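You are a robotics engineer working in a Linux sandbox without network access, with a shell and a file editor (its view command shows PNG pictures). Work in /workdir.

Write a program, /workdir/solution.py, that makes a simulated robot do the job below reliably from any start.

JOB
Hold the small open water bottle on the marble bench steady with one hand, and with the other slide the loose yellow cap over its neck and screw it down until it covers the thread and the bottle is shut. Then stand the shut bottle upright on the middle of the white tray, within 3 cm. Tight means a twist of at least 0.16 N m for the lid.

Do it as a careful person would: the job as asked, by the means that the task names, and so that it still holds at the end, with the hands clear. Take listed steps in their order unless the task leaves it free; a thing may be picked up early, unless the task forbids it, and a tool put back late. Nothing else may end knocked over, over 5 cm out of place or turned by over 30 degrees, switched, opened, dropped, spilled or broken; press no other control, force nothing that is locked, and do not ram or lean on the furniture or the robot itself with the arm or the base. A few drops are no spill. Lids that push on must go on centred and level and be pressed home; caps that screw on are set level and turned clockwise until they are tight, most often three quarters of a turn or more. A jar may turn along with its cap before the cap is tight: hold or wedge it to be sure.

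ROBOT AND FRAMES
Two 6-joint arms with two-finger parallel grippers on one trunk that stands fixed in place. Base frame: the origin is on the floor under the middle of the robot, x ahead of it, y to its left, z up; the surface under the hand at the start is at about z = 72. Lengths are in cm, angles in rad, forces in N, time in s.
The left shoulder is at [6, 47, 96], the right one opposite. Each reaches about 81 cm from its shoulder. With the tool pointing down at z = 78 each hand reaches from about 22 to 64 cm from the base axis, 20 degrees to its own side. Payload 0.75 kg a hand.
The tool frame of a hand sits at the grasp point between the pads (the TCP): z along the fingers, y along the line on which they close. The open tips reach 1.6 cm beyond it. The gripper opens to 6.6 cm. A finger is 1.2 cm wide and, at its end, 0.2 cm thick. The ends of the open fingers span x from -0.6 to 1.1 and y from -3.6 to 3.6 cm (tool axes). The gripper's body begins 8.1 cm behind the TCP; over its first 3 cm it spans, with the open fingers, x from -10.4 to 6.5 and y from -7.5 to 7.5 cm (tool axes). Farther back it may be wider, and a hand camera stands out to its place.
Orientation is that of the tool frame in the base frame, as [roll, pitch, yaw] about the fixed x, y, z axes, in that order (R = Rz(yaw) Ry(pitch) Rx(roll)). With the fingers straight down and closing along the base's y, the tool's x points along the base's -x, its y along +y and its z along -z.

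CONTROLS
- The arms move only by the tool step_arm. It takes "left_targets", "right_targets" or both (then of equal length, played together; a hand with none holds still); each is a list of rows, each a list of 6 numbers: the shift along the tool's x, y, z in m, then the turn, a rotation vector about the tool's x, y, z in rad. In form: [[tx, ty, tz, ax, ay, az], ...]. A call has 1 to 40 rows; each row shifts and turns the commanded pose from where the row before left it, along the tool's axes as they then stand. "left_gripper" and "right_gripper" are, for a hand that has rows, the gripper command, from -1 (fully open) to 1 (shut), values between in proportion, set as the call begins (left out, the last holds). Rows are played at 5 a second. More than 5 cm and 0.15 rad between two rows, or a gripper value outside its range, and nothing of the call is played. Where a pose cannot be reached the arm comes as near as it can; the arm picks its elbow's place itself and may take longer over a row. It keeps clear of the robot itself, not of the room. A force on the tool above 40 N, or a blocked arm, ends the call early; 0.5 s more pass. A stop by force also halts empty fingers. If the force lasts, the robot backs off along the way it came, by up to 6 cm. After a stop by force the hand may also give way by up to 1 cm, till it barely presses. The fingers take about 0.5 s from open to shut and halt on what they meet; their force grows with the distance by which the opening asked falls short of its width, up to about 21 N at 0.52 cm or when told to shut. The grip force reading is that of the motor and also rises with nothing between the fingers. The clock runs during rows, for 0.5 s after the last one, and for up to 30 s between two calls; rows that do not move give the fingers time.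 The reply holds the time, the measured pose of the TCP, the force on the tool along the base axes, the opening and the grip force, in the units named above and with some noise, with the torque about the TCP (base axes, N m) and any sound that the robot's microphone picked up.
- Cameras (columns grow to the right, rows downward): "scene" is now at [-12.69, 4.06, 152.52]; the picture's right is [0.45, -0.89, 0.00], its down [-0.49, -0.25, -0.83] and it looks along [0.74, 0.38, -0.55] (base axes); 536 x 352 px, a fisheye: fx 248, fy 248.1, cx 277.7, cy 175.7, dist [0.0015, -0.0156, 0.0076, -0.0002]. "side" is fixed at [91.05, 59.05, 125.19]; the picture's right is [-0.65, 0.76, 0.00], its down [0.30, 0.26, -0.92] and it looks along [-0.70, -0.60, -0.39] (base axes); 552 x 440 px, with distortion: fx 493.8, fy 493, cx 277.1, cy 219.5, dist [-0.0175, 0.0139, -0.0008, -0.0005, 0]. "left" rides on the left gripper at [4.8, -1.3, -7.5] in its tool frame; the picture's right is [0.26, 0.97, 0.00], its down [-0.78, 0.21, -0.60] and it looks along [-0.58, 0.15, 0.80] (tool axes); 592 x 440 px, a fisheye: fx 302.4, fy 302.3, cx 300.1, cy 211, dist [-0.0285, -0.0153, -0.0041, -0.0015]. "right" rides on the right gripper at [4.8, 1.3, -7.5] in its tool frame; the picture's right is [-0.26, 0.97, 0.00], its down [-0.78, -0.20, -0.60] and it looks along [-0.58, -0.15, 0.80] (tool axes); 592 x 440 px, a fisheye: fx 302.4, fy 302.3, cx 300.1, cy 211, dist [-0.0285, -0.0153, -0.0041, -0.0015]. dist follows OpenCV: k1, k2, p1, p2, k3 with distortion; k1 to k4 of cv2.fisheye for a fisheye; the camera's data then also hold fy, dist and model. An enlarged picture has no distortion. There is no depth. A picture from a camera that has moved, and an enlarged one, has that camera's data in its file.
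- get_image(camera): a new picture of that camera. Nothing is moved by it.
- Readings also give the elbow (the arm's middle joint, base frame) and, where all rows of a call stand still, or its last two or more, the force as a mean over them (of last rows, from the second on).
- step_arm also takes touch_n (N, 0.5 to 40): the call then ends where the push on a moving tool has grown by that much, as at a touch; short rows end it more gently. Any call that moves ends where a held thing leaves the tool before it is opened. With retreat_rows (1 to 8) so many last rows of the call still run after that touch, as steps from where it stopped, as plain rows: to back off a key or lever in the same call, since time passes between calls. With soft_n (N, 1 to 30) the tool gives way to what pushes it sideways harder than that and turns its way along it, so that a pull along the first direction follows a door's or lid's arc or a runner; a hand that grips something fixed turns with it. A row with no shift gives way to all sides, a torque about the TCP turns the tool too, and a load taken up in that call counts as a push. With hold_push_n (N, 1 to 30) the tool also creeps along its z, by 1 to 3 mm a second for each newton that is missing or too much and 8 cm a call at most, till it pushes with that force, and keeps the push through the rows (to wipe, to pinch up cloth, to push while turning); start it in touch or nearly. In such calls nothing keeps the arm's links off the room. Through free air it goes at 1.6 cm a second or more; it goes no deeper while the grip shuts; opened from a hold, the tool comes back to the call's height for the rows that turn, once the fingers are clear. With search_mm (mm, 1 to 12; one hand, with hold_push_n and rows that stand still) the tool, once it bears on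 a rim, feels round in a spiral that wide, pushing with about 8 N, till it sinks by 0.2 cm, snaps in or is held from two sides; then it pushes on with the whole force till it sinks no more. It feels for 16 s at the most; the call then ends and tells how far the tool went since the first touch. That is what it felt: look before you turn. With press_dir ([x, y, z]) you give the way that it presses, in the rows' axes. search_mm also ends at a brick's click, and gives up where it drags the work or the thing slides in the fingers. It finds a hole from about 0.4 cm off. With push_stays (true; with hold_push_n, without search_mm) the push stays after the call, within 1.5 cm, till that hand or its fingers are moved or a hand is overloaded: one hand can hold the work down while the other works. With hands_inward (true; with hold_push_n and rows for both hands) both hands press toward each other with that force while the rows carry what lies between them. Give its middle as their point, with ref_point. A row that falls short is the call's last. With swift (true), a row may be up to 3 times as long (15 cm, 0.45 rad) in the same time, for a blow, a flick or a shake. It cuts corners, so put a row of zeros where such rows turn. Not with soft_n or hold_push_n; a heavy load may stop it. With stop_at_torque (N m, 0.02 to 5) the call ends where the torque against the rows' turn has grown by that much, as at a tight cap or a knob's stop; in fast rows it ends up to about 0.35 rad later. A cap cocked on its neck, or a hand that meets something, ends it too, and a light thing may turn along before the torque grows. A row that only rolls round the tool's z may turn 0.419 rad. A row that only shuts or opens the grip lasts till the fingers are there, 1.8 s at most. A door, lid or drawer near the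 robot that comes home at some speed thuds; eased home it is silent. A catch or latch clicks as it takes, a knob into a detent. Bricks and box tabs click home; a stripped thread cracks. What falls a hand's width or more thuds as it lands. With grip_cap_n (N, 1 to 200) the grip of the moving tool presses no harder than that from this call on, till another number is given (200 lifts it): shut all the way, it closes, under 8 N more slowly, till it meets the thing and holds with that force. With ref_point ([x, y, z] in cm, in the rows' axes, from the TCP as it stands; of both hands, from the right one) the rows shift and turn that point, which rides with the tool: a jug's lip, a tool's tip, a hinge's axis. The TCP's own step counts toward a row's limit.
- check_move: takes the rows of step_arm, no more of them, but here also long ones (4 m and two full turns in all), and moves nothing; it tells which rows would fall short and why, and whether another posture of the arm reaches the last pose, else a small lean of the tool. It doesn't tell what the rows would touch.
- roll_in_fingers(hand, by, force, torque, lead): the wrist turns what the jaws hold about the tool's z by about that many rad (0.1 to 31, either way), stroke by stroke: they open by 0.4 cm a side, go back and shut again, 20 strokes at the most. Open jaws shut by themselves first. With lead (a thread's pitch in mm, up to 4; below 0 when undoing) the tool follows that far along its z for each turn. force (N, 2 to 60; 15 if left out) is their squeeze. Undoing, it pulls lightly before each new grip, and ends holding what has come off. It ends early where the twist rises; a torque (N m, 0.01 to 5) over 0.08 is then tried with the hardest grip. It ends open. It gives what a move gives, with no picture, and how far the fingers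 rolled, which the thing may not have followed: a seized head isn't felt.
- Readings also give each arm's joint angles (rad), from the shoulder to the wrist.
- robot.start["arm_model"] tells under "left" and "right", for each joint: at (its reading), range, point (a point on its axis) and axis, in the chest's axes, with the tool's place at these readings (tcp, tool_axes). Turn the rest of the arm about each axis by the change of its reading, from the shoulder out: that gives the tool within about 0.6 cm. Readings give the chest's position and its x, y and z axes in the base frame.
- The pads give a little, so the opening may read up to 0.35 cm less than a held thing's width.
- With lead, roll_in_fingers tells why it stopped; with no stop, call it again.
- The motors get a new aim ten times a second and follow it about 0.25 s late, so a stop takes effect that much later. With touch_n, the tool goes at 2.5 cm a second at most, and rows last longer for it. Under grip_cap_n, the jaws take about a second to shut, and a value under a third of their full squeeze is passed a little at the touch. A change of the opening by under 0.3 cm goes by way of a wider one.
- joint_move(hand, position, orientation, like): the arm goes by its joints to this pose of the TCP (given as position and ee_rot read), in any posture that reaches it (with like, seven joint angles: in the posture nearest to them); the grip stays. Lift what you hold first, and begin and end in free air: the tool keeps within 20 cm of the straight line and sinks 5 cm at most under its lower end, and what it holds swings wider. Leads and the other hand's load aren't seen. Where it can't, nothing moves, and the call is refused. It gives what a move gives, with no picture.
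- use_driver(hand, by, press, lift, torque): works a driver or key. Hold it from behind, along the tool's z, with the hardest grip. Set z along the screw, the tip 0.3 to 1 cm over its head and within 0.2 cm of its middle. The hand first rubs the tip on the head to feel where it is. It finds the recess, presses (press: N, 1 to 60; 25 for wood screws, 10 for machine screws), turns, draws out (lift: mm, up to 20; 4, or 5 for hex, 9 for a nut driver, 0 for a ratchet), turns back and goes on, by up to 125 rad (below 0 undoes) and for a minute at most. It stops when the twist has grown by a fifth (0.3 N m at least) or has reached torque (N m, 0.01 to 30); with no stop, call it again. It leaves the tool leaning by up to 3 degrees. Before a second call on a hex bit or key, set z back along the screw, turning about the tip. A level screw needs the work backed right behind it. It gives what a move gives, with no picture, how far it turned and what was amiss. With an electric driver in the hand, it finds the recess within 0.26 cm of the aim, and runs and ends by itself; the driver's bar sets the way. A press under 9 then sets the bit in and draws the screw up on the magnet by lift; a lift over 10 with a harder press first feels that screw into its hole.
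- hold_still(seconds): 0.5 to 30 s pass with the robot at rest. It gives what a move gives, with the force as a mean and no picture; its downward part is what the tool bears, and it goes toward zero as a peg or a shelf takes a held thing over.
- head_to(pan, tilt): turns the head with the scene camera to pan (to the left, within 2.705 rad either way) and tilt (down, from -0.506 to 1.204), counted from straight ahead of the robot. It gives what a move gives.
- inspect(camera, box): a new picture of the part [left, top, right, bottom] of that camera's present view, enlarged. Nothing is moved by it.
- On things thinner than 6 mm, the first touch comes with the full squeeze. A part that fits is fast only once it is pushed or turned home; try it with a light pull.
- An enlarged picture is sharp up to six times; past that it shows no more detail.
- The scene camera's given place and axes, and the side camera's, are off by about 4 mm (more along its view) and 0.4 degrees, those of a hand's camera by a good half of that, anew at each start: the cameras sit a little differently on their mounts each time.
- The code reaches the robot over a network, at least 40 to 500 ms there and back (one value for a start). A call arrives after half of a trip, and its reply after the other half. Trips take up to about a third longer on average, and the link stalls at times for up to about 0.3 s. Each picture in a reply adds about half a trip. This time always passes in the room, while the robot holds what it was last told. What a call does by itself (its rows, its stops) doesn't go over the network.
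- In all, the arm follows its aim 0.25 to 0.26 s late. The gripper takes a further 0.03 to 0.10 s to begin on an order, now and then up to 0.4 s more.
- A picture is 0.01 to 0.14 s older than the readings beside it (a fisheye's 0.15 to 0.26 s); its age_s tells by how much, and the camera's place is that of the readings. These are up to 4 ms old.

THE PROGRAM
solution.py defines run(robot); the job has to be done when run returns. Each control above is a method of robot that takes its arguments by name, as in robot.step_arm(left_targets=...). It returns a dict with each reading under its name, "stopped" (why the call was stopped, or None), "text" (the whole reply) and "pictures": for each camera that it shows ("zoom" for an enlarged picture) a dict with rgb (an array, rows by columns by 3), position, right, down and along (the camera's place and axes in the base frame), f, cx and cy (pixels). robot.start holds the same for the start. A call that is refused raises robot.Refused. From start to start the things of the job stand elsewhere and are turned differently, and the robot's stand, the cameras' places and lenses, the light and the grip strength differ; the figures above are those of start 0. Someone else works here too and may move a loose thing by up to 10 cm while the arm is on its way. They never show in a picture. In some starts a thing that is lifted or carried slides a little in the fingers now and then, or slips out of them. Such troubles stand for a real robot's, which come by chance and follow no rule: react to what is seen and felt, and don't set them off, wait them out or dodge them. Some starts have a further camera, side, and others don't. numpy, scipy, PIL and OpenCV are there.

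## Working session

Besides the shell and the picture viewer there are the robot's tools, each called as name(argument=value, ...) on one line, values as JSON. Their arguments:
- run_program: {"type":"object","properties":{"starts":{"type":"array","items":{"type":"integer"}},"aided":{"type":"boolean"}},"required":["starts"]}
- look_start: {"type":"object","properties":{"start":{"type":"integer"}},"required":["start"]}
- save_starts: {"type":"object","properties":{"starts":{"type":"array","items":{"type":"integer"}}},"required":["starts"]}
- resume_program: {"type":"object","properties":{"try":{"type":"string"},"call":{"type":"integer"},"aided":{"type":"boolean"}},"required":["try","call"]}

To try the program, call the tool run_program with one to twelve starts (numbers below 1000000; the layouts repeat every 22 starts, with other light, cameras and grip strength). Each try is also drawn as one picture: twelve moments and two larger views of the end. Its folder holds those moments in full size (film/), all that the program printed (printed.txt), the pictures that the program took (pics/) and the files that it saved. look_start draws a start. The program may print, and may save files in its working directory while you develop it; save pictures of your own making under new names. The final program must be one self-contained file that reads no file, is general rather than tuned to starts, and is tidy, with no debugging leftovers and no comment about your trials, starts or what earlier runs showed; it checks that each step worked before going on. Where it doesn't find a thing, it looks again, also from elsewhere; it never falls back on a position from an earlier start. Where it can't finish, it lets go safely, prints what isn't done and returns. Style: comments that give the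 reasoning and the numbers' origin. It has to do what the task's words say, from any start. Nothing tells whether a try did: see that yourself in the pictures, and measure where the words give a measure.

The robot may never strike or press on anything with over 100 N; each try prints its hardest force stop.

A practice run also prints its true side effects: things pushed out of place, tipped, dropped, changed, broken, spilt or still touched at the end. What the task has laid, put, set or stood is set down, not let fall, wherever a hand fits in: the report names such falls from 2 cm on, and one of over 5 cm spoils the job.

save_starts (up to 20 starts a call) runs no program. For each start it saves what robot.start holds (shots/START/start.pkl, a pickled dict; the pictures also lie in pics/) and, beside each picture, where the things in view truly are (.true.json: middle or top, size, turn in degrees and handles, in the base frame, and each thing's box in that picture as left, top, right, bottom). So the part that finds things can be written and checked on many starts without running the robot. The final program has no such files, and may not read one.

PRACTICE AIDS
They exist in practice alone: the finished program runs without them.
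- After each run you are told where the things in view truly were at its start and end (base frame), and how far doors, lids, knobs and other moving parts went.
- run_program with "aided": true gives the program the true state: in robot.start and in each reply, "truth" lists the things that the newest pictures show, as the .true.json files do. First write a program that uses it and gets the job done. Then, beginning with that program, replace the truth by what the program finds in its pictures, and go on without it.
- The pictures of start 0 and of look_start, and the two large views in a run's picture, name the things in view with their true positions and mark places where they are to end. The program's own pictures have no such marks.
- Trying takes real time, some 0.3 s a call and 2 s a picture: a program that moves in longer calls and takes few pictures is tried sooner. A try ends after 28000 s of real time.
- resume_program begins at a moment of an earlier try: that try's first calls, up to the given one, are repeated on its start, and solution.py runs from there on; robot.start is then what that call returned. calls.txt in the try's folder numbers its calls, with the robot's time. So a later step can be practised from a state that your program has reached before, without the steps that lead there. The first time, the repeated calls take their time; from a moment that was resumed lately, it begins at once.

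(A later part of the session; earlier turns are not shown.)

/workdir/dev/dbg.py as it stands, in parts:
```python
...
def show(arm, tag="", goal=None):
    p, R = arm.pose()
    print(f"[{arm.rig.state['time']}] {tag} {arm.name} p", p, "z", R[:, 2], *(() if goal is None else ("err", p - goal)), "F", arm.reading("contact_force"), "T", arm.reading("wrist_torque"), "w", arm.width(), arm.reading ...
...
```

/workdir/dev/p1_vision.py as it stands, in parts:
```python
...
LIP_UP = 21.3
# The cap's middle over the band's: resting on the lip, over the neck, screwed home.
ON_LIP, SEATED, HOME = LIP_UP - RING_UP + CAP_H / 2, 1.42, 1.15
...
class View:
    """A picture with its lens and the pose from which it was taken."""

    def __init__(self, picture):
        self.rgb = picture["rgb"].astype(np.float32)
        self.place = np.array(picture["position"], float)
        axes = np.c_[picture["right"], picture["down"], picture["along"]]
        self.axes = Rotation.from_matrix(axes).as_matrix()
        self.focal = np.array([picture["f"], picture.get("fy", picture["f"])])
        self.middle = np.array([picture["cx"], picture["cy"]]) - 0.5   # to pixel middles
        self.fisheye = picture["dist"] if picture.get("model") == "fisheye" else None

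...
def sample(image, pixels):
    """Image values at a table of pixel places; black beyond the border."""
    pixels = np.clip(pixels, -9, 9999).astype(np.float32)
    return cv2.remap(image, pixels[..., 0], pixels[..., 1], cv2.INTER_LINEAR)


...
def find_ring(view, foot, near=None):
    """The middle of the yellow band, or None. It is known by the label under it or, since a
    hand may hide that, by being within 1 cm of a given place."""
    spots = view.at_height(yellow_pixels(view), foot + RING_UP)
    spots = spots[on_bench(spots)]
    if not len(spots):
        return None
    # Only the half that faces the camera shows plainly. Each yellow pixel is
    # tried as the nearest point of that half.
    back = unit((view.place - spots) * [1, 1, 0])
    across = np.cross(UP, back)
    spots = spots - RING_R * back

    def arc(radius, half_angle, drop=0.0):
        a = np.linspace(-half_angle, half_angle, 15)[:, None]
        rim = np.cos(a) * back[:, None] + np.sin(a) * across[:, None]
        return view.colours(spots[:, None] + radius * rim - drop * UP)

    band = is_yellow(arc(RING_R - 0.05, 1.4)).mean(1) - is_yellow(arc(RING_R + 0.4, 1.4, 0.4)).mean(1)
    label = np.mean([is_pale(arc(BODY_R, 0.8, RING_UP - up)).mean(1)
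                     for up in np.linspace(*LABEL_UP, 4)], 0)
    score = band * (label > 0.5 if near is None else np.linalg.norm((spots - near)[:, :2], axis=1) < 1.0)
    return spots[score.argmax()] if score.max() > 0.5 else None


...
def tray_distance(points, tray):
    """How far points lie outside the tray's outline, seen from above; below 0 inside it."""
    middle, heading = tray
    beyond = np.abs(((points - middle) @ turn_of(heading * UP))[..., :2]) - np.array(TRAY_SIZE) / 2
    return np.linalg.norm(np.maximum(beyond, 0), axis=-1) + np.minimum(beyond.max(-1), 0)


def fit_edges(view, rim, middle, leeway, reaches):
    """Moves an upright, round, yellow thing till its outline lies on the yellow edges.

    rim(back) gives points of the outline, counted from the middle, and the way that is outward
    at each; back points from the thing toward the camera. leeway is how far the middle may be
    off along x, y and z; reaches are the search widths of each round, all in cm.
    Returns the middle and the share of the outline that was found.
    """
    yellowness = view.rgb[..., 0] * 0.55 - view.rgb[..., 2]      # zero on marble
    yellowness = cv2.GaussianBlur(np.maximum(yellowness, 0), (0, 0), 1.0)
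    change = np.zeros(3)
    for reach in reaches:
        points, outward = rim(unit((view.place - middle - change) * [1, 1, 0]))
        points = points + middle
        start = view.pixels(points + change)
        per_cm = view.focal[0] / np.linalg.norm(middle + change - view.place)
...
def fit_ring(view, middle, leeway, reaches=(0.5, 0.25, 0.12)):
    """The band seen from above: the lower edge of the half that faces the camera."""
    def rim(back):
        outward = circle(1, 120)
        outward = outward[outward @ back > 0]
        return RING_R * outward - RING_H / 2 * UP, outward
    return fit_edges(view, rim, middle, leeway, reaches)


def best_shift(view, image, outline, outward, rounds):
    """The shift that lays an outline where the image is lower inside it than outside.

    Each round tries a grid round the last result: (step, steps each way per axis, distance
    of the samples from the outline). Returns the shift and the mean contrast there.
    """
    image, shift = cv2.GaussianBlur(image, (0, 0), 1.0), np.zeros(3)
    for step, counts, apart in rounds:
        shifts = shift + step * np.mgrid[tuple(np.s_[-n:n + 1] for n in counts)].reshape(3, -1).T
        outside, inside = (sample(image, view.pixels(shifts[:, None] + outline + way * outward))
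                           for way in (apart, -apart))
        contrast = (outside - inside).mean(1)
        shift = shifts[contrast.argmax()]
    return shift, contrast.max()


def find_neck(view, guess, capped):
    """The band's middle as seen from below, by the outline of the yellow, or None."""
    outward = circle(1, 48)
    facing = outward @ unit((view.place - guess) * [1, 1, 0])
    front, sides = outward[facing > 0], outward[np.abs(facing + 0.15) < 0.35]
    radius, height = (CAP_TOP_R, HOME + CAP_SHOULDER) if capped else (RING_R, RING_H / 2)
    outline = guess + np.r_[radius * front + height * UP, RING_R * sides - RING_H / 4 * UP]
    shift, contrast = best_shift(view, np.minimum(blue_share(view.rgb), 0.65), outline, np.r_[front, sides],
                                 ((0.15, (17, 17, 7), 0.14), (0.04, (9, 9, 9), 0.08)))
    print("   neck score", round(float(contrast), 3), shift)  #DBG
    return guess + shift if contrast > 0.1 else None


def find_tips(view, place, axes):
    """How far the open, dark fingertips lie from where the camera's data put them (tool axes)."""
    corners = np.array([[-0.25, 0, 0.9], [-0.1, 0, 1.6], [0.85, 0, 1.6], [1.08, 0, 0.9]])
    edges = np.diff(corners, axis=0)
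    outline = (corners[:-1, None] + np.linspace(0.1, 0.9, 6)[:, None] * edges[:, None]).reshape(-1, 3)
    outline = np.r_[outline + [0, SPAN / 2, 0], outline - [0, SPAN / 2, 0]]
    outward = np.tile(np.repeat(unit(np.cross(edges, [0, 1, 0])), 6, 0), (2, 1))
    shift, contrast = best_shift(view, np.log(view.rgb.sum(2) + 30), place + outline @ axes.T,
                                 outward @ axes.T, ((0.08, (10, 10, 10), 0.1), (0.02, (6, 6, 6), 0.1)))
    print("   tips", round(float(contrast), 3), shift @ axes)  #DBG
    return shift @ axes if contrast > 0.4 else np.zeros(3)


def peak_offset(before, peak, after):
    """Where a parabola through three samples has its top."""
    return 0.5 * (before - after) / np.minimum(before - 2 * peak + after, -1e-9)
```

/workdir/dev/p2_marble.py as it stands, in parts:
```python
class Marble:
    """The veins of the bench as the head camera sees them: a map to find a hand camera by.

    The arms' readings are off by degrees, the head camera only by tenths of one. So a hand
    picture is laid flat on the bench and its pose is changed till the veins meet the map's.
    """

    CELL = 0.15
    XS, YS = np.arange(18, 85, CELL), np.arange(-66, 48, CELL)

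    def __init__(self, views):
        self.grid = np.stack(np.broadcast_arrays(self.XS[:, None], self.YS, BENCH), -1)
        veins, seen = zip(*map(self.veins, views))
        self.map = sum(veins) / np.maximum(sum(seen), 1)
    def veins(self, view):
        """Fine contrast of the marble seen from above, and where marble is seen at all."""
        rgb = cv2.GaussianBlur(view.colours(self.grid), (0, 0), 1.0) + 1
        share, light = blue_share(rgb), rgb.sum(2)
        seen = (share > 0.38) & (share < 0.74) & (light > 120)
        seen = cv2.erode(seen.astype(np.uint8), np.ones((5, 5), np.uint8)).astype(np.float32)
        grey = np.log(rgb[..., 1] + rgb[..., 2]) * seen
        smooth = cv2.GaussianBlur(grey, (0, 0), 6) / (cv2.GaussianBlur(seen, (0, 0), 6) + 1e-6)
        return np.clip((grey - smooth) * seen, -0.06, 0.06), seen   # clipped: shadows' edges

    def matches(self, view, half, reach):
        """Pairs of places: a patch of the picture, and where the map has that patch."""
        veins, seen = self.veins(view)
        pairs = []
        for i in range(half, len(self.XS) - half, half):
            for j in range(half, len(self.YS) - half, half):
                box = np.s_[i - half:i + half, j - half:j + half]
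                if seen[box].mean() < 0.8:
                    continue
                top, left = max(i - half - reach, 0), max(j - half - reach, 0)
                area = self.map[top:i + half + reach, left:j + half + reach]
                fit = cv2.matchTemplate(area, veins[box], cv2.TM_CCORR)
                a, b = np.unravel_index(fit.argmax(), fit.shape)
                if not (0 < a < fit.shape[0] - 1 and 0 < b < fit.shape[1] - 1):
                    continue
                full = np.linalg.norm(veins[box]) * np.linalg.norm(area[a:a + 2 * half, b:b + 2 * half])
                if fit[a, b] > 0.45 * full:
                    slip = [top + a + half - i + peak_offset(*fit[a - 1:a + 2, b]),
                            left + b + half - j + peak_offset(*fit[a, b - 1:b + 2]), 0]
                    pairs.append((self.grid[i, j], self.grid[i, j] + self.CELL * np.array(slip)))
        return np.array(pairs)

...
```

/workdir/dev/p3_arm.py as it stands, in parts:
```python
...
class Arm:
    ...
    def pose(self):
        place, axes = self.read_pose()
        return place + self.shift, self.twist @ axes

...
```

```bash
mkdir -p /workdir/dev/f && cd /workdir/dev/f && cat > f1.py <<'E'
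"""Screws the yellow cap onto the water bottle and stands the bottle on the white tray.

1. The head camera finds tray, bottle and cap. If the hands cannot both work where these are,
   the right hand makes room first.
2. The left hand holds the bottle's body from the side.
3. The right hand slides the cap over the neck and turns it till the twist has risen.
4. The left hand carries the shut bottle by its neck to the middle of the tray.

The arms' readings are off by degrees, so every approach is steered by pictures. Every step ends
with a check; if one fails, the hands let go safely and the job goes on from a fresh look.
Lengths are in cm, angles in rad, twists in N m and places in the base frame.
"""
import cv2
import numpy as np
from scipy.optimize import least_squares
from scipy.spatial.transform import Rotation

BENCH = 72.0                           # height of the marble, as given
# Sizes of the things, measured on them and in enlarged pictures.
CAP_R, CAP_H = 1.58, 1.3
CAP_TOP_R, CAP_SHOULDER = 1.53, 0.55   # the cap's rounded upper rim: radius, height over its middle
BAND_R, BAND_H = 1.59, 0.45            # the yellow band that stays on the neck, under the thread
BAND_UP, LIP_UP = 19.85, 21.3          # the band's middle and the bottle's lip, over its foot
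LABEL_UP = (7.0, 11.5)
BODY_R = 3.2
# The cap's middle over the band's: resting on the lip, slid over the neck, screwed home.
ON_LIP, SEATED, HOME = LIP_UP - BAND_UP + CAP_H / 2, 1.42, 1.15
THREAD = 1.5 * np.pi                   # three quarters of a turn from seated to home
TRAY_SIZE, TRAY_RIM = (23.1, 29.7), 1.9
TRAY_FLOOR = BENCH + 0.4
TRAY_WALL = 2.5                        # from the tray's outline in to its flat floor
SPAN = 6.6                             # of the open fingers, as given
UP = np.array([0.0, 0.0, 1.0])


class Trouble(Exception):
    """A step did not work."""


# ---------------------------------------------------------------- geometry

def turn_of(vector):
    return Rotation.from_rotvec(vector).as_matrix()


def vector_of(turn):
    return Rotation.from_matrix(turn).as_rotvec()


def unit(v):
    return v / np.linalg.norm(v, axis=-1, keepdims=True)


def flat(v):
    """Length as seen from above."""
    return np.linalg.norm(v[..., :2], axis=-1)


def bearing(v):
    return np.arctan2(v[..., 1], v[..., 0])


def way(heading):
    return np.stack([np.cos(heading), np.sin(heading), 0 * heading], -1)


def at(place, z):
    return np.array([place[0], place[1], z])


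def circle(radius, count, height=0.0):
    return radius * way(np.arange(count) * 2 * np.pi / count) + height * UP


def peak_offset(before, peak, after):
    """Where a parabola through three samples has its top."""
    return 0.5 * (before - after) / np.minimum(before - 2 * peak + after, -1e-9)


def tray_distance(points, tray):
    """How far points lie outside the tray's outline, seen from above; below 0 inside it."""
    middle, heading = tray
    beyond = np.abs(((points - middle) @ turn_of(heading * UP))[..., :2]) - np.array(TRAY_SIZE) / 2
    return np.linalg.norm(np.maximum(beyond, 0), axis=-1) + np.minimum(beyond.max(-1), 0)


# ---------------------------------------------------------------- pictures

class View:
    """A picture with its lens and the pose from which it was taken."""

    WIDEST = 1.4    # rad off the axis; past the pictures' corners the lens model folds back

    def __init__(self, picture):
        self.rgb = picture["rgb"].astype(np.float32)
        self.place = np.array(picture["position"], float)
        axes = np.c_[picture["right"], picture["down"], picture["along"]]
        self.axes = Rotation.from_matrix(axes).as_matrix()
        self.focal = np.array([picture["f"], picture.get("fy", picture["f"])])
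        self.middle = np.array([picture["cx"], picture["cy"]]) - 0.5   # to pixel middles
        self.fisheye = picture["dist"] if picture.get("model") == "fisheye" else None
        self.located = False    # whether the marble has confirmed the pose

    def bend(self, angle):
        return 1 + sum(k * angle ** (2 * i + 2) for i, k in enumerate(self.fisheye))

    def pixels(self, points):
        c = (points - self.place) @ self.axes
        if self.fisheye is None:
            scale = 1 / np.maximum(c[..., 2], 1e-3)
        else:
            off = np.maximum(flat(c), 1e-9)
            angle = np.minimum(np.arctan2(off, c[..., 2]), self.WIDEST)
            scale = angle * self.bend(angle) / off
        return c[..., :2] * scale[..., None] * self.focal + self.middle

    def at_height(self, pixels, z):
        """The points at height z that these pixels show."""
        off = (np.asarray(pixels, float) - self.middle) / self.focal
        if self.fisheye is not None:
            angle = bent = np.maximum(flat(off), 1e-9)
            for _ in range(10):
                angle = np.minimum(bent / self.bend(angle), self.WIDEST)
            off = off * (np.tan(angle) / bent)[..., None]
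        rays = np.concatenate([off, np.ones_like(off[..., :1])], -1) @ self.axes.T
        return self.place + rays * ((z - self.place[2]) / rays[..., 2])[..., None]

    def colours(self, points):
        return sample(self.rgb, self.pixels(points))

    def back(self, points):
        """The level direction from points toward the camera."""
        return unit((self.place - points) * [1, 1, 0])


def sample(image, pixels):
    """Image values at a table of pixel places; black beyond the border."""
    pixels = np.clip(pixels, -9, 9999).astype(np.float32)
    return cv2.remap(image, pixels[..., 0], pixels[..., 1], cv2.INTER_LINEAR)


def blue_share(rgb):
    """Blue over red, which brightness leaves alone: about 0.16 for the cap, 0.55 for the marble
    and over 0.85 for tray and label. The limits below lie between these; under 60 of 255 a
    channel is too dark to tell, as on the robot itself."""
    return (rgb[..., 2] + 2) / (rgb[..., 0] + 2)


def is_yellow(rgb):
    green = rgb[..., 1] / (rgb[..., 0] + 1)    # less is orange or brown, more is green
    return (blue_share(rgb) < 0.33) & (green > 0.62) & (green < 1.0) & (rgb[..., 0] > 60)


def is_pale(rgb):
    return (blue_share(rgb) > 0.76) & (rgb[..., 2] > 60)


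def yellow_spots(view, z):
    """Where the yellow pixels (3000 at most) lie at this height, within the arms' range."""
    pixels = np.argwhere(is_yellow(view.rgb))[:, ::-1]
    spots = view.at_height(pixels[::len(pixels) // 3000 + 1], z)
    return spots[(spots[:, 0] > 17) & (spots[:, 0] < 70) & (spots[:, 1] > -55) & (spots[:, 1] < 42)]


def find_cap(view, z=BENCH + CAP_H / 2):
    """The middle of a cap-sized yellow patch at this height, or None. A place scores 1 if all
    is yellow within the cap's radius and nothing 1 cm outside it."""
    spots = yellow_spots(view, z)
    if not len(spots):
        return None
    inside, around = np.r_[circle(0.5, 6), circle(1.25, 18)], circle(CAP_R + 1, 24)
    score = (is_yellow(view.colours(spots[:, None] + inside)).mean(1)
             - is_yellow(view.colours(spots[:, None] + around)).mean(1))
    near = (score > score.max() - 0.1) & (flat(spots - spots[score.argmax()]) < CAP_R)
    return spots[near].mean(0) if score.max() > 0.75 else None


def bottle_guesses(view):
    """Up to four places, best first, where something pale and as slim as the bottle stands."""
    spots = np.mgrid[20:68, -45:45, 0:1].reshape(3, -1).T + BENCH * UP
    back = view.back(spots)
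    across = np.cross(UP, back)

    def pale(side, front, heights):
        base = spots + side * across + front * back
        return is_pale(view.colours(base[:, None] + heights[:, None] * UP)).mean(1)

    # Pale on the body's front, but not beside it, and not before the foot or at the neck.
    heights = np.arange(3.0, 12.0)
    score = (np.mean([pale(side, 2.5, heights) for side in (-2, 0, 2)], 0)
             - np.mean([pale(side, 0, heights) for side in (-4.5, 4.5)], 0)
             - 0.5 * pale(0, 0, np.array([-6.0, -5.0, 18.0, 19.0])))
    guesses = []
    while score.max() > 0.3 and len(guesses) < 4:
        guesses.append(spots[score.argmax()])
        score[flat(spots - guesses[-1]) < 2 * BODY_R] = 0
    return guesses


def find_band(view, foot, near=None):
    """The middle of the yellow band, or None. It is known by the label under it or, since a
    hand may hide that, by being within 1 cm of a given place."""
    spots = yellow_spots(view, foot + BAND_UP)
    if not len(spots):
        return None
    # Only the half that faces the camera shows plainly; each spot is tried as its nearest point.
    back = view.back(spots)
    across = np.cross(UP, back)
    spots = spots - BAND_R * back

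    def arc(radius, half_angle, drop=0.0):
        a = np.linspace(-half_angle, half_angle, 15)[:, None]
        rim = np.cos(a) * back[:, None] + np.sin(a) * across[:, None]
        return view.colours(spots[:, None] + radius * rim - drop * UP)

    score = is_yellow(arc(BAND_R - 0.05, 1.4)).mean(1) - is_yellow(arc(BAND_R + 0.4, 1.4, 0.4)).mean(1)
    if near is None:
        label = [is_pale(arc(BODY_R, 0.8, BAND_UP - up)).mean(1) for up in np.linspace(*LABEL_UP, 4)]
        score *= np.mean(label, 0) > 0.5
    else:
        score *= flat(spots - near) < 1.0
    return spots[score.argmax()] if score.max() > 0.5 else None


def find_tray(view):
    """The tray's middle and heading, or None: where its outline is pale inside and has 2 cm
    of marble round it. Dark parts (the robot) count neither way, so a third may be hidden."""
    cell = 0.5
    xs, ys = np.arange(0, 85, cell), np.arange(-35, 70, cell)
    grid = np.stack(np.broadcast_arrays(xs[:, None], ys, BENCH + TRAY_RIM), -1)
    rgb = view.colours(grid)
    vote = np.where(is_pale(rgb), 1, np.where((rgb[..., 0] > 60) & (blue_share(rgb) < 0.7), -1, 0))
    span = np.arange(-22, 22.1, cell)     # half the diagonal, and the margin
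    offsets = np.stack(np.broadcast_arrays(span[:, None], span, 0), -1)
    best, tray = 0.55, None
    for heading in np.radians(np.arange(0, 180, 3)):
        out = tray_distance(offsets, (np.zeros(3), heading))
        shape = np.where(out <= 0, 1, np.where(out < 2, -1, 0)).astype(np.float32)
        score = cv2.filter2D(vote.astype(np.float32), -1, shape, borderType=cv2.BORDER_CONSTANT)
        share = score.max() / np.abs(shape).sum()
        if share > best:
            best, tray = share, (grid[np.unravel_index(score.argmax(), score.shape)], heading)
    return tray


def fit_edges(view, rim, middle, leeway, reaches):
    """Moves an upright, round, yellow thing till its outline lies on the yellow edges.

    rim(back) gives points of the outline, counted from the middle, and the way that is outward
    at each; back points from the thing toward the camera. leeway is how far the middle may be
    off along x, y and z; reaches are the search widths of each round.
    Returns the middle and the share of the outline that lies within 0.05 cm of an edge.
    """
    yellowness = view.rgb[..., 0] * 0.55 - view.rgb[..., 2]      # zero on marble
    yellowness = cv2.GaussianBlur(np.maximum(yellowness, 0), (0, 0), 1.0)
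    change = np.zeros(3)
    for reach in reaches:
        points, outward = rim(view.back(middle + change))
        points = points + middle
        start = view.pixels(points + change)
        per_cm = view.focal[0] / np.linalg.norm(middle + change - view.place)
        normal = unit(view.pixels(points + change + 0.01 * outward) - start)
        # Across the outline, in half pixels: the steepest fall that has yellow just inside it.
        steps = np.arange(-reach * per_cm, reach * per_cm + 0.1, 0.5)
        lines = start[:, None] + steps[:, None] * normal[:, None]
        profile = sample(yellowness, lines)
        inside = is_yellow(sample(view.rgb, lines[:, 2:-2] - 2.5 * normal[:, None]))
        fall = (profile[:, :-4] - profile[:, 4:]) * inside
        best = np.clip(fall.argmax(1), 1, fall.shape[1] - 2)
        before, peak, after = (fall[np.arange(len(best)), best + k] for k in (-1, 0, 1))
        found = peak > 3    # above the grain
        if found.sum() < 10:
            return middle, 0.0
        edge = steps[best + 2] + 0.5 * np.clip(peak_offset(before, peak, after), -1, 1)

        def misses(change):
            return (((view.pixels(points + change) - start) * normal).sum(1) - edge)[found] / per_cm

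        # Edges scatter by about 0.02 cm; neighbours share their errors, hence the loose 0.1.
        # The logarithm keeps edges of other things from pulling.
        def costs(change):
            miss, soft = misses(change), max(0.02, reach / 6)
            return np.r_[np.sign(miss) * soft * np.sqrt(np.log1p((miss / soft) ** 2)) / 0.1, change / leeway]

        change = least_squares(costs, change).x
    return middle + change, (np.abs(misses(change)) < 0.05).sum() / len(points)


def fit_cap(view, middle, leeway, reaches=(0.5, 0.25, 0.12)):
    """The held cap seen from above: its lower rim bounds it in front, its upper rim behind,
    and the fingers hide its sides."""
    def rim(back):
        outward = circle(1, 72)
        outward = outward[np.abs(outward @ back) > 0.2]
        return np.where((outward @ back)[:, None] > 0, CAP_R * outward - CAP_H / 2 * UP,
                        CAP_TOP_R * outward + CAP_SHOULDER * UP), outward
    return fit_edges(view, rim, middle, leeway, reaches)


def fit_band(view, middle, leeway, reaches=(0.5, 0.25, 0.12)):
    """The band seen from above: the lower edge of the half that faces the camera."""
    def rim(back):
        outward = circle(1, 120)
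        outward = outward[outward @ back > 0]
        return BAND_R * outward - BAND_H / 2 * UP, outward
    return fit_edges(view, rim, middle, leeway, reaches)


def best_of(fits):
    return max(fits, key=lambda fit: fit[1])


def best_shift(view, image, outline, outward, rounds):
    """The shift that lays an outline where the image is lower inside it than outside.

    Each round tries a grid round the last result: (step, steps each way per axis, distance
    of the samples from the outline). Returns the shift and the mean contrast there.
    """
    image, shift = cv2.GaussianBlur(image, (0, 0), 1.0), np.zeros(3)
    for step, counts, apart in rounds:
        shifts = shift + step * np.mgrid[tuple(np.s_[-n:n + 1] for n in counts)].reshape(3, -1).T
        outside, inside = (sample(image, view.pixels(shifts[:, None] + outline + side * outward))
                           for side in (apart, -apart))
        contrast = (outside - inside).mean(1)
        shift = shifts[contrast.argmax()]
    return shift, contrast.max()


def find_neck(view, guess, capped):
    """The band's middle as seen from below, by the outline of the yellow, or None.
    It is sought 2.5 cm each way, more than a level hand is off."""
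    outward = circle(1, 48)
    facing = outward @ view.back(guess)
    front, sides = outward[facing > 0], outward[np.abs(facing + 0.15) < 0.35]
    radius, height = (CAP_TOP_R, HOME + CAP_SHOULDER) if capped else (BAND_R, BAND_H / 2)
    outline = guess + np.r_[radius * front + height * UP, BAND_R * sides - BAND_H / 4 * UP]
    # Clipped at the marble's value, so that an edge against white counts no more than another.
    shift, contrast = best_shift(view, np.minimum(blue_share(view.rgb), 0.65), outline, np.r_[front, sides],
                                 ((0.15, (17, 17, 7), 0.14), (0.04, (9, 9, 9), 0.08)))
    return guess + shift if contrast > 0.1 else None


def find_tips(view, place, axes):
    """How far the open, dark fingertips lie from where the camera's data put them (tool axes).
    That is the error of the camera's mount; zero if the tips do not stand out."""
    corners = np.array([[-0.25, 0, 0.9], [-0.1, 0, 1.6], [0.85, 0, 1.6], [1.08, 0, 0.9]])   # of a tip
    edges = np.diff(corners, axis=0)
    outline = (corners[:-1, None] + np.linspace(0.1, 0.9, 6)[:, None] * edges[:, None]).reshape(-1, 3)
    outline = np.r_[outline + [0, SPAN / 2, 0], outline - [0, SPAN / 2, 0]]
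    outward = np.tile(np.repeat(unit(np.cross(edges, [0, 1, 0])), 6, 0), (2, 1))
    shift, contrast = best_shift(view, np.log(view.rgb.sum(2) + 30), place + outline @ axes.T,
                                 outward @ axes.T, ((0.08, (10, 10, 10), 0.1), (0.02, (6, 6, 6), 0.1)))
    return shift @ axes if contrast > 0.4 else np.zeros(3)


class Marble:
    """The veins of the bench as the head camera sees them: a map to find a hand camera by.

    The arms' readings are off by degrees, the head camera only by tenths of one. So a hand
    picture is laid flat on the bench and its pose is changed till the veins meet the map's.
    """

    CELL = 0.15     # about a pixel of an enlarged head picture
    XS, YS = np.arange(18, 85, CELL), np.arange(-66, 48, CELL)

    def __init__(self, views):
        self.grid = np.stack(np.broadcast_arrays(self.XS[:, None], self.YS, BENCH), -1)
        veins, seen = zip(*map(self.veins, views))
        self.map = sum(veins) / np.maximum(sum(seen), 1)

    def veins(self, view):
        """Fine contrast of the marble seen from above, and where marble is seen at all."""
        rgb = cv2.GaussianBlur(view.colours(self.grid), (0, 0), 1.0) + 1
        share, light = blue_share(rgb), rgb.sum(2)
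        seen = (share > 0.38) & (share < 0.74) & (light > 120)
        seen = cv2.erode(seen.astype(np.uint8), np.ones((5, 5), np.uint8)).astype(np.float32)
        grey = np.log(rgb[..., 1] + rgb[..., 2]) * seen
        smooth = cv2.GaussianBlur(grey, (0, 0), 6) / (cv2.GaussianBlur(seen, (0, 0), 6) + 1e-6)
        # Clipped at a vein's contrast, or the edges of the arms' shadows would outweigh them.
        return np.clip((grey - smooth) * seen, -0.06, 0.06), seen

    def matches(self, view, half, reach):
        """Pairs of places: a patch of the picture, and where the map has that patch."""
        veins, seen = self.veins(view)
        pairs = []
        for i in range(half, len(self.XS) - half, half):
            for j in range(half, len(self.YS) - half, half):
                box = np.s_[i - half:i + half, j - half:j + half]
                if seen[box].mean() < 0.8:
                    continue
                top, left = max(i - half - reach, 0), max(j - half - reach, 0)
                area = self.map[top:i + half + reach, left:j + half + reach]
                fit = cv2.matchTemplate(area, veins[box], cv2.TM_CCORR)
                a, b = np.unravel_index(fit.argmax(), fit.shape)
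                if not (0 < a < fit.shape[0] - 1 and 0 < b < fit.shape[1] - 1):
                    continue
                full = np.linalg.norm(veins[box]) * np.linalg.norm(area[a:a + 2 * half, b:b + 2 * half])
                if fit[a, b] > 0.45 * full:
                    slip = [top + a + half - i + peak_offset(*fit[a - 1:a + 2, b]),
                            left + b + half - j + peak_offset(*fit[a, b - 1:b + 2]), 0]
                    pairs.append((self.grid[i, j], self.grid[i, j] + self.CELL * np.array(slip)))
        return np.array(pairs)

    def refine(self, view):
        """Fits the view's pose to the matches, coarse to fine. True if most of them agree."""
        place, axes = view.place, view.axes
        change = np.zeros(6)
        # In cells. The first reach, 6.6 cm, covers 6 degrees at 60 cm from the camera.
        for half, reach, slack in ((24, 44, 3.0), (16, 8, 1.2), (16, 4, 0.8)):
            pairs = self.matches(view, half, reach)
            if len(pairs) < 12:
                return False
            rays = (pairs[:, 0] - view.place) @ view.axes

            def misses(change):
                eye, along = place + change[3:], rays @ (turn_of(change[:3]) @ axes).T
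                hit = eye + along * ((BENCH - eye[2]) / along[:, 2])[:, None]
                return (hit - pairs[:, 1])[:, :2] / self.CELL

            for scale in (10 * slack, 3 * slack, slack):    # expected changes: 0.1 rad, 1 cm
                change = least_squares(lambda c: np.r_[misses(c).ravel(), c[:3] * 10, c[3:]],
                                       change, loss="cauchy", f_scale=scale).x
            view.place, view.axes = place + change[3:], turn_of(change[:3]) @ axes
        good = flat(misses(change)) < 1.5
        return good.sum() >= 50 and good.mean() > 0.5

    def locate(self, view):
        """Puts the view at its true pose and marks it as located, or leaves it as it was."""
        place, axes = view.place, view.axes
        # A nod of a few degrees stretches a slanting view past matching, so several are tried.
        for nod in (0, 0.05, -0.05, 0.1, -0.1):
            view.place, view.axes = place, turn_of(nod * unit(np.cross(UP, axes[:, 2]))) @ axes
            if self.refine(view):
                view.located = True
                return
        view.place, view.axes = place, axes
E
cat > f2.py <<'E'


# ---------------------------------------------------------------- arms

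FREE = [0, 1, 3, 4, 5, 6]    # the readings list seven joints, of which the third is fixed
# Friction holds each joint this far behind its command, whichever way it last went
# (measured by reversing the joints). At the shoulder that is 1 cm at the tool.
PLAY = np.array([2.5, 18.0, 7.0, 2.0, 3.0, 3.0]) / 1000
OPEN, SHUT = -1.0, 1.0


def pointing_down(heading):
    """Tool axes with the fingers straight down and the camera looking along the heading."""
    return turn_of(heading * UP) @ np.diag([-1.0, 1.0, -1.0])


def pointing_out(heading, dip=0.0):
    """Tool axes with the fingers along the heading, closing level, the camera below."""
    return turn_of(heading * UP) @ turn_of([0, dip - np.pi / 2, 0]) @ pointing_down(0)


class Arm:
    """One arm, moved in true coordinates.

    It keeps three things: the joints last commanded (rows count from there), where each joint
    stands in its play, and how far the true hand lies from the pose that is read.
    """

    def __init__(self, rig, name):
        self.rig, self.name = rig, name
        model, chest = rig.state["arm_model"][name], rig.state["chest position"]
        self.rest = np.array(model["at"])[FREE]
        self.limits = np.array(model["range"])[FREE].T
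        self.points = np.array(model["point"])[FREE] + chest
        self.hinges = unit(np.array(model["axis"])[FREE])
        self.rest_place = np.array(model["tcp"]) + chest
        self.rest_axes = Rotation.from_matrix(np.array(model["tool_axes"]).T).as_matrix()
        self.shoulder = self.points[1]
        self.shift, self.twist = np.zeros(3), np.eye(3)
        self.mount = find_tips(View(rig.state["pictures"][name]), *self.read_pose())
        self.command, self.play = self.joints(), np.zeros(6)

    def reading(self, what):
        return np.array(self.rig.state[f"{self.name}_{what}"])

    def read_pose(self):
        return self.reading("position"), Rotation.from_euler("xyz", self.reading("ee_rot")).as_matrix()

    def place(self):
        return self.read_pose()[0] + self.shift

    def axes(self):
        return self.twist @ self.read_pose()[1]

    def width(self):
        return float(self.reading("grip_width"))

    def holds(self):
        """Whether shut fingers have something between them; the thinnest is the 2.3 cm neck."""
        return self.width() > 1.0

    def forward(self, joints):
        """The tool's place and axes at these joint angles, and the Jacobian."""
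        turn, offset, hinges, points = np.eye(3), np.zeros(3), [], []
        for hinge, point, angle in zip(self.hinges, self.points, joints - self.rest):
            hinges.append(turn @ hinge)
            points.append(turn @ point + offset)
            step = turn_of(hinge * angle)
            offset, turn = offset + turn @ (point - step @ point), turn @ step
        place = turn @ self.rest_place + offset
        jacobian = np.c_[np.cross(hinges, place - np.array(points)), hinges].T
        return place, turn @ self.rest_axes, jacobian

    def inverse(self, place, axes, joints):
        """The joint angles near the given ones that reach a pose, or None."""
        weight = np.array([1, 1, 1, 30, 30, 30])     # 1 rad counts as 30 cm, a link's length
        for _ in range(50):
            reached, turned, jacobian = self.forward(joints)
            miss = weight * np.r_[place - reached, vector_of(axes @ turned.T)]
            if np.linalg.norm(miss) < 2e-3:
                return joints
            jacobian = weight[:, None] * jacobian
            step = np.linalg.solve(jacobian.T @ jacobian + 0.05 * np.eye(6), jacobian.T @ miss)
            joints = np.clip(joints + step * min(1, 0.3 / np.abs(step).max()), *self.limits)
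        return None

    def joints(self):
        """From the tool's pose where that works, since it is read more finely than the joints."""
        coarse = self.reading("joint angles")[FREE]
        fine = self.inverse(*self.read_pose(), coarse)
        return coarse if fine is None else fine

    def plan(self, place, axes, pace, spin):
        """Joint commands along the straight way to a true pose, each led by the joints' play."""
        start_place, start_axes = self.read_pose()
        shift, turn = place - self.place(), vector_of(self.twist.T @ axes @ start_axes.T)
        rows = max(np.linalg.norm(shift) / pace, np.linalg.norm(turn) / spin)
        count = int(np.clip(np.ceil(rows), 1, 38))      # two more are added; a call takes 40
        joints = turned_at = self.joints()
        base, play, commands = self.command - self.play - joints, self.play, []
        for part in np.arange(1, count + 1) / count:
            joints = self.inverse(start_place + part * shift, turn_of(part * turn) @ start_axes, joints)
            if joints is None:
                raise Trouble(f"the {self.name} hand cannot reach that far")
            moves = np.abs(joints - turned_at) > 0.0007     # less is within the readings' noise
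            play = np.where(moves, PLAY * np.sign(joints - turned_at), play)
            turned_at = np.where(moves, joints, turned_at)
            commands.append(base + joints + play)
        # Reversing the play adds up to 3 cm to the first row; halved, it stays under the 5 allowed.
        return [(self.command + commands[0]) / 2, *commands]

    def send(self, commands, grip=None, **options):
        """Plays joint commands as rows. True if they ran to their end."""
        before = self.joints()
        poses = [self.forward(joints)[:2] for joints in [self.command, *commands]]
        rows = [[*((p1 - p0) @ a0 / 100).tolist(), *vector_of(a0.T @ a1).tolist()]
                for (p0, a0), (p1, a1) in zip(poses, poses[1:])]
        options[f"{self.name}_targets"] = rows + [[0.0] * 6]    # a still row, for the arm's lag
        if grip is not None:
            options[f"{self.name}_gripper"] = grip
        reply = self.rig.call("step_arm", **options)
        if reply["stopped"] or "out of reach" in reply["text"]:
            self.command, self.play = self.joints(), np.zeros(6)    # as the robot itself does
            return False
        self.play = np.clip(self.play + commands[-1] - self.command - (self.joints() - before), -PLAY, PLAY)
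        self.command = commands[-1]
        return True

    def move(self, place, axes=None, pace=2.5, spin=0.1):
        """Straight to a true pose, at so many cm and rad a row."""
        return self.send(self.plan(place, self.axes() if axes is None else axes, pace, spin))

    def travel(self, place, axes=None, **speeds):
        """A move through what should be free air."""
        if not self.move(place, axes, **speeds):
            raise Trouble(f"the {self.name} hand was stopped on its way")

    def settle(self, place, axes, within, tries, pace=1.0):
        """Repeats a move till the readings show the hand there."""
        for _ in range(tries):
            askew = np.linalg.norm(vector_of(axes @ self.axes().T))
            if np.linalg.norm(place - self.place()) < within and askew < max(0.01, within / 20):
                break
            self.move(place, axes, pace=pace)

    def bear_down(self, place, axes):
        """Lowers the hand over the place in small steps, till what it holds stops it. That is
        told by the way made, under a third of a step, as friction drowns so light a force."""
        for _ in range(8):
            height = self.place()[2]
            self.move(at(place, height - 0.35), axes, pace=0.2)
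            if height - self.place()[2] < 0.12:
                break

    def roll(self, angle, sink=0.0, spin=0.14, **options):
        """Turns the last joint alone, so about the fingers' true axis, while sinking so many cm."""
        down = np.linalg.solve(self.forward(self.command)[2], np.r_[-sink * UP, 0, 0, 0])
        count = max(int(np.ceil(abs(angle) / spin)), 1)
        return self.send([self.command + part * (down + angle * np.eye(6)[5])
                          for part in np.arange(1, count + 1) / count], **options)

    def unwind(self):
        """Brings a wound wrist back; a straight move might take the short way, into its stop.
        A hand that points down faces ahead when its last joint equals its first."""
        joints = self.joints()
        if abs(joints[5] - joints[0]) > 1.2:
            self.roll(joints[0] - joints[5], spin=0.3)

    def open(self):
        self.send([self.command] * 3, grip=OPEN)

    def shut(self, thing, least, most):
        """Shuts the fingers, and checks by their width that they have the thing."""
        self.send([self.command] * 4, grip=SHUT)    # a second in all, as they may start late
        if not least < self.width() < most:
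            raise Trouble(f"the {thing} is not between the fingers")

    def swing(self, place, axes, like):
        """By the joints to a true pose; for changes of posture, in free air."""
        place, axes = place - self.shift, self.twist.T @ axes
        joints, before = self.inverse(place, axes, np.array(like, float)), self.joints()
        if joints is None:
            raise Trouble(f"the {self.name} hand cannot reach that far")
        self.rig.call("joint_move", hand=self.name, position=place.tolist(),
                      orientation=Rotation.from_matrix(axes).as_euler("xyz").tolist(),
                      like=np.insert(joints, 2, 0).tolist())
        self.command, self.play = joints, PLAY * np.sign(joints - before)

    def look(self, marble=None):
        """A picture from the hand camera at its true pose; the marble, if given, renews that."""
        view = self.rig.picture(self.name)
        tool, tool_axes = self.read_pose()
        read_place, read_axes = view.place - tool_axes @ self.mount, view.axes
        view.place = self.place() + self.twist @ (read_place - tool)
        view.axes = self.twist @ read_axes
        if marble is not None:
            marble.locate(view)
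        if view.located:
            self.twist = view.axes @ read_axes.T
            self.shift = view.place + self.twist @ (tool - read_place) - tool
        return view


class Rig:
    """The robot with its latest readings."""

    def __init__(self, robot):
        self.robot, self.state = robot, robot.start
        self.left, self.right = Arm(self, "left"), Arm(self, "right")

    def call(self, tool, **arguments):
        try:
            self.state = getattr(self.robot, tool)(**arguments)
        except self.robot.Refused as refusal:
            raise Trouble(f"the robot refused a move ({refusal})") from refusal
        return self.state

    def picture(self, camera):
        return View(self.robot.get_image(camera=camera)["pictures"][camera])

    def enlarged(self, camera, view, point, half):
        """So many pixels each way round a point of a view, enlarged, at that view's pose."""
        size = np.array(view.rgb.shape[1::-1])
        middle = np.clip(np.round(view.pixels(np.array(point, float))), half, size - half)
        box = [int(edge) for edge in (*(middle - half), *(middle + half))]
        zoom = View(self.robot.inspect(camera=camera, box=box)["pictures"]["zoom"])
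        zoom.place, zoom.axes = view.place, view.axes
        return zoom
E
```

```text
(no output)
```

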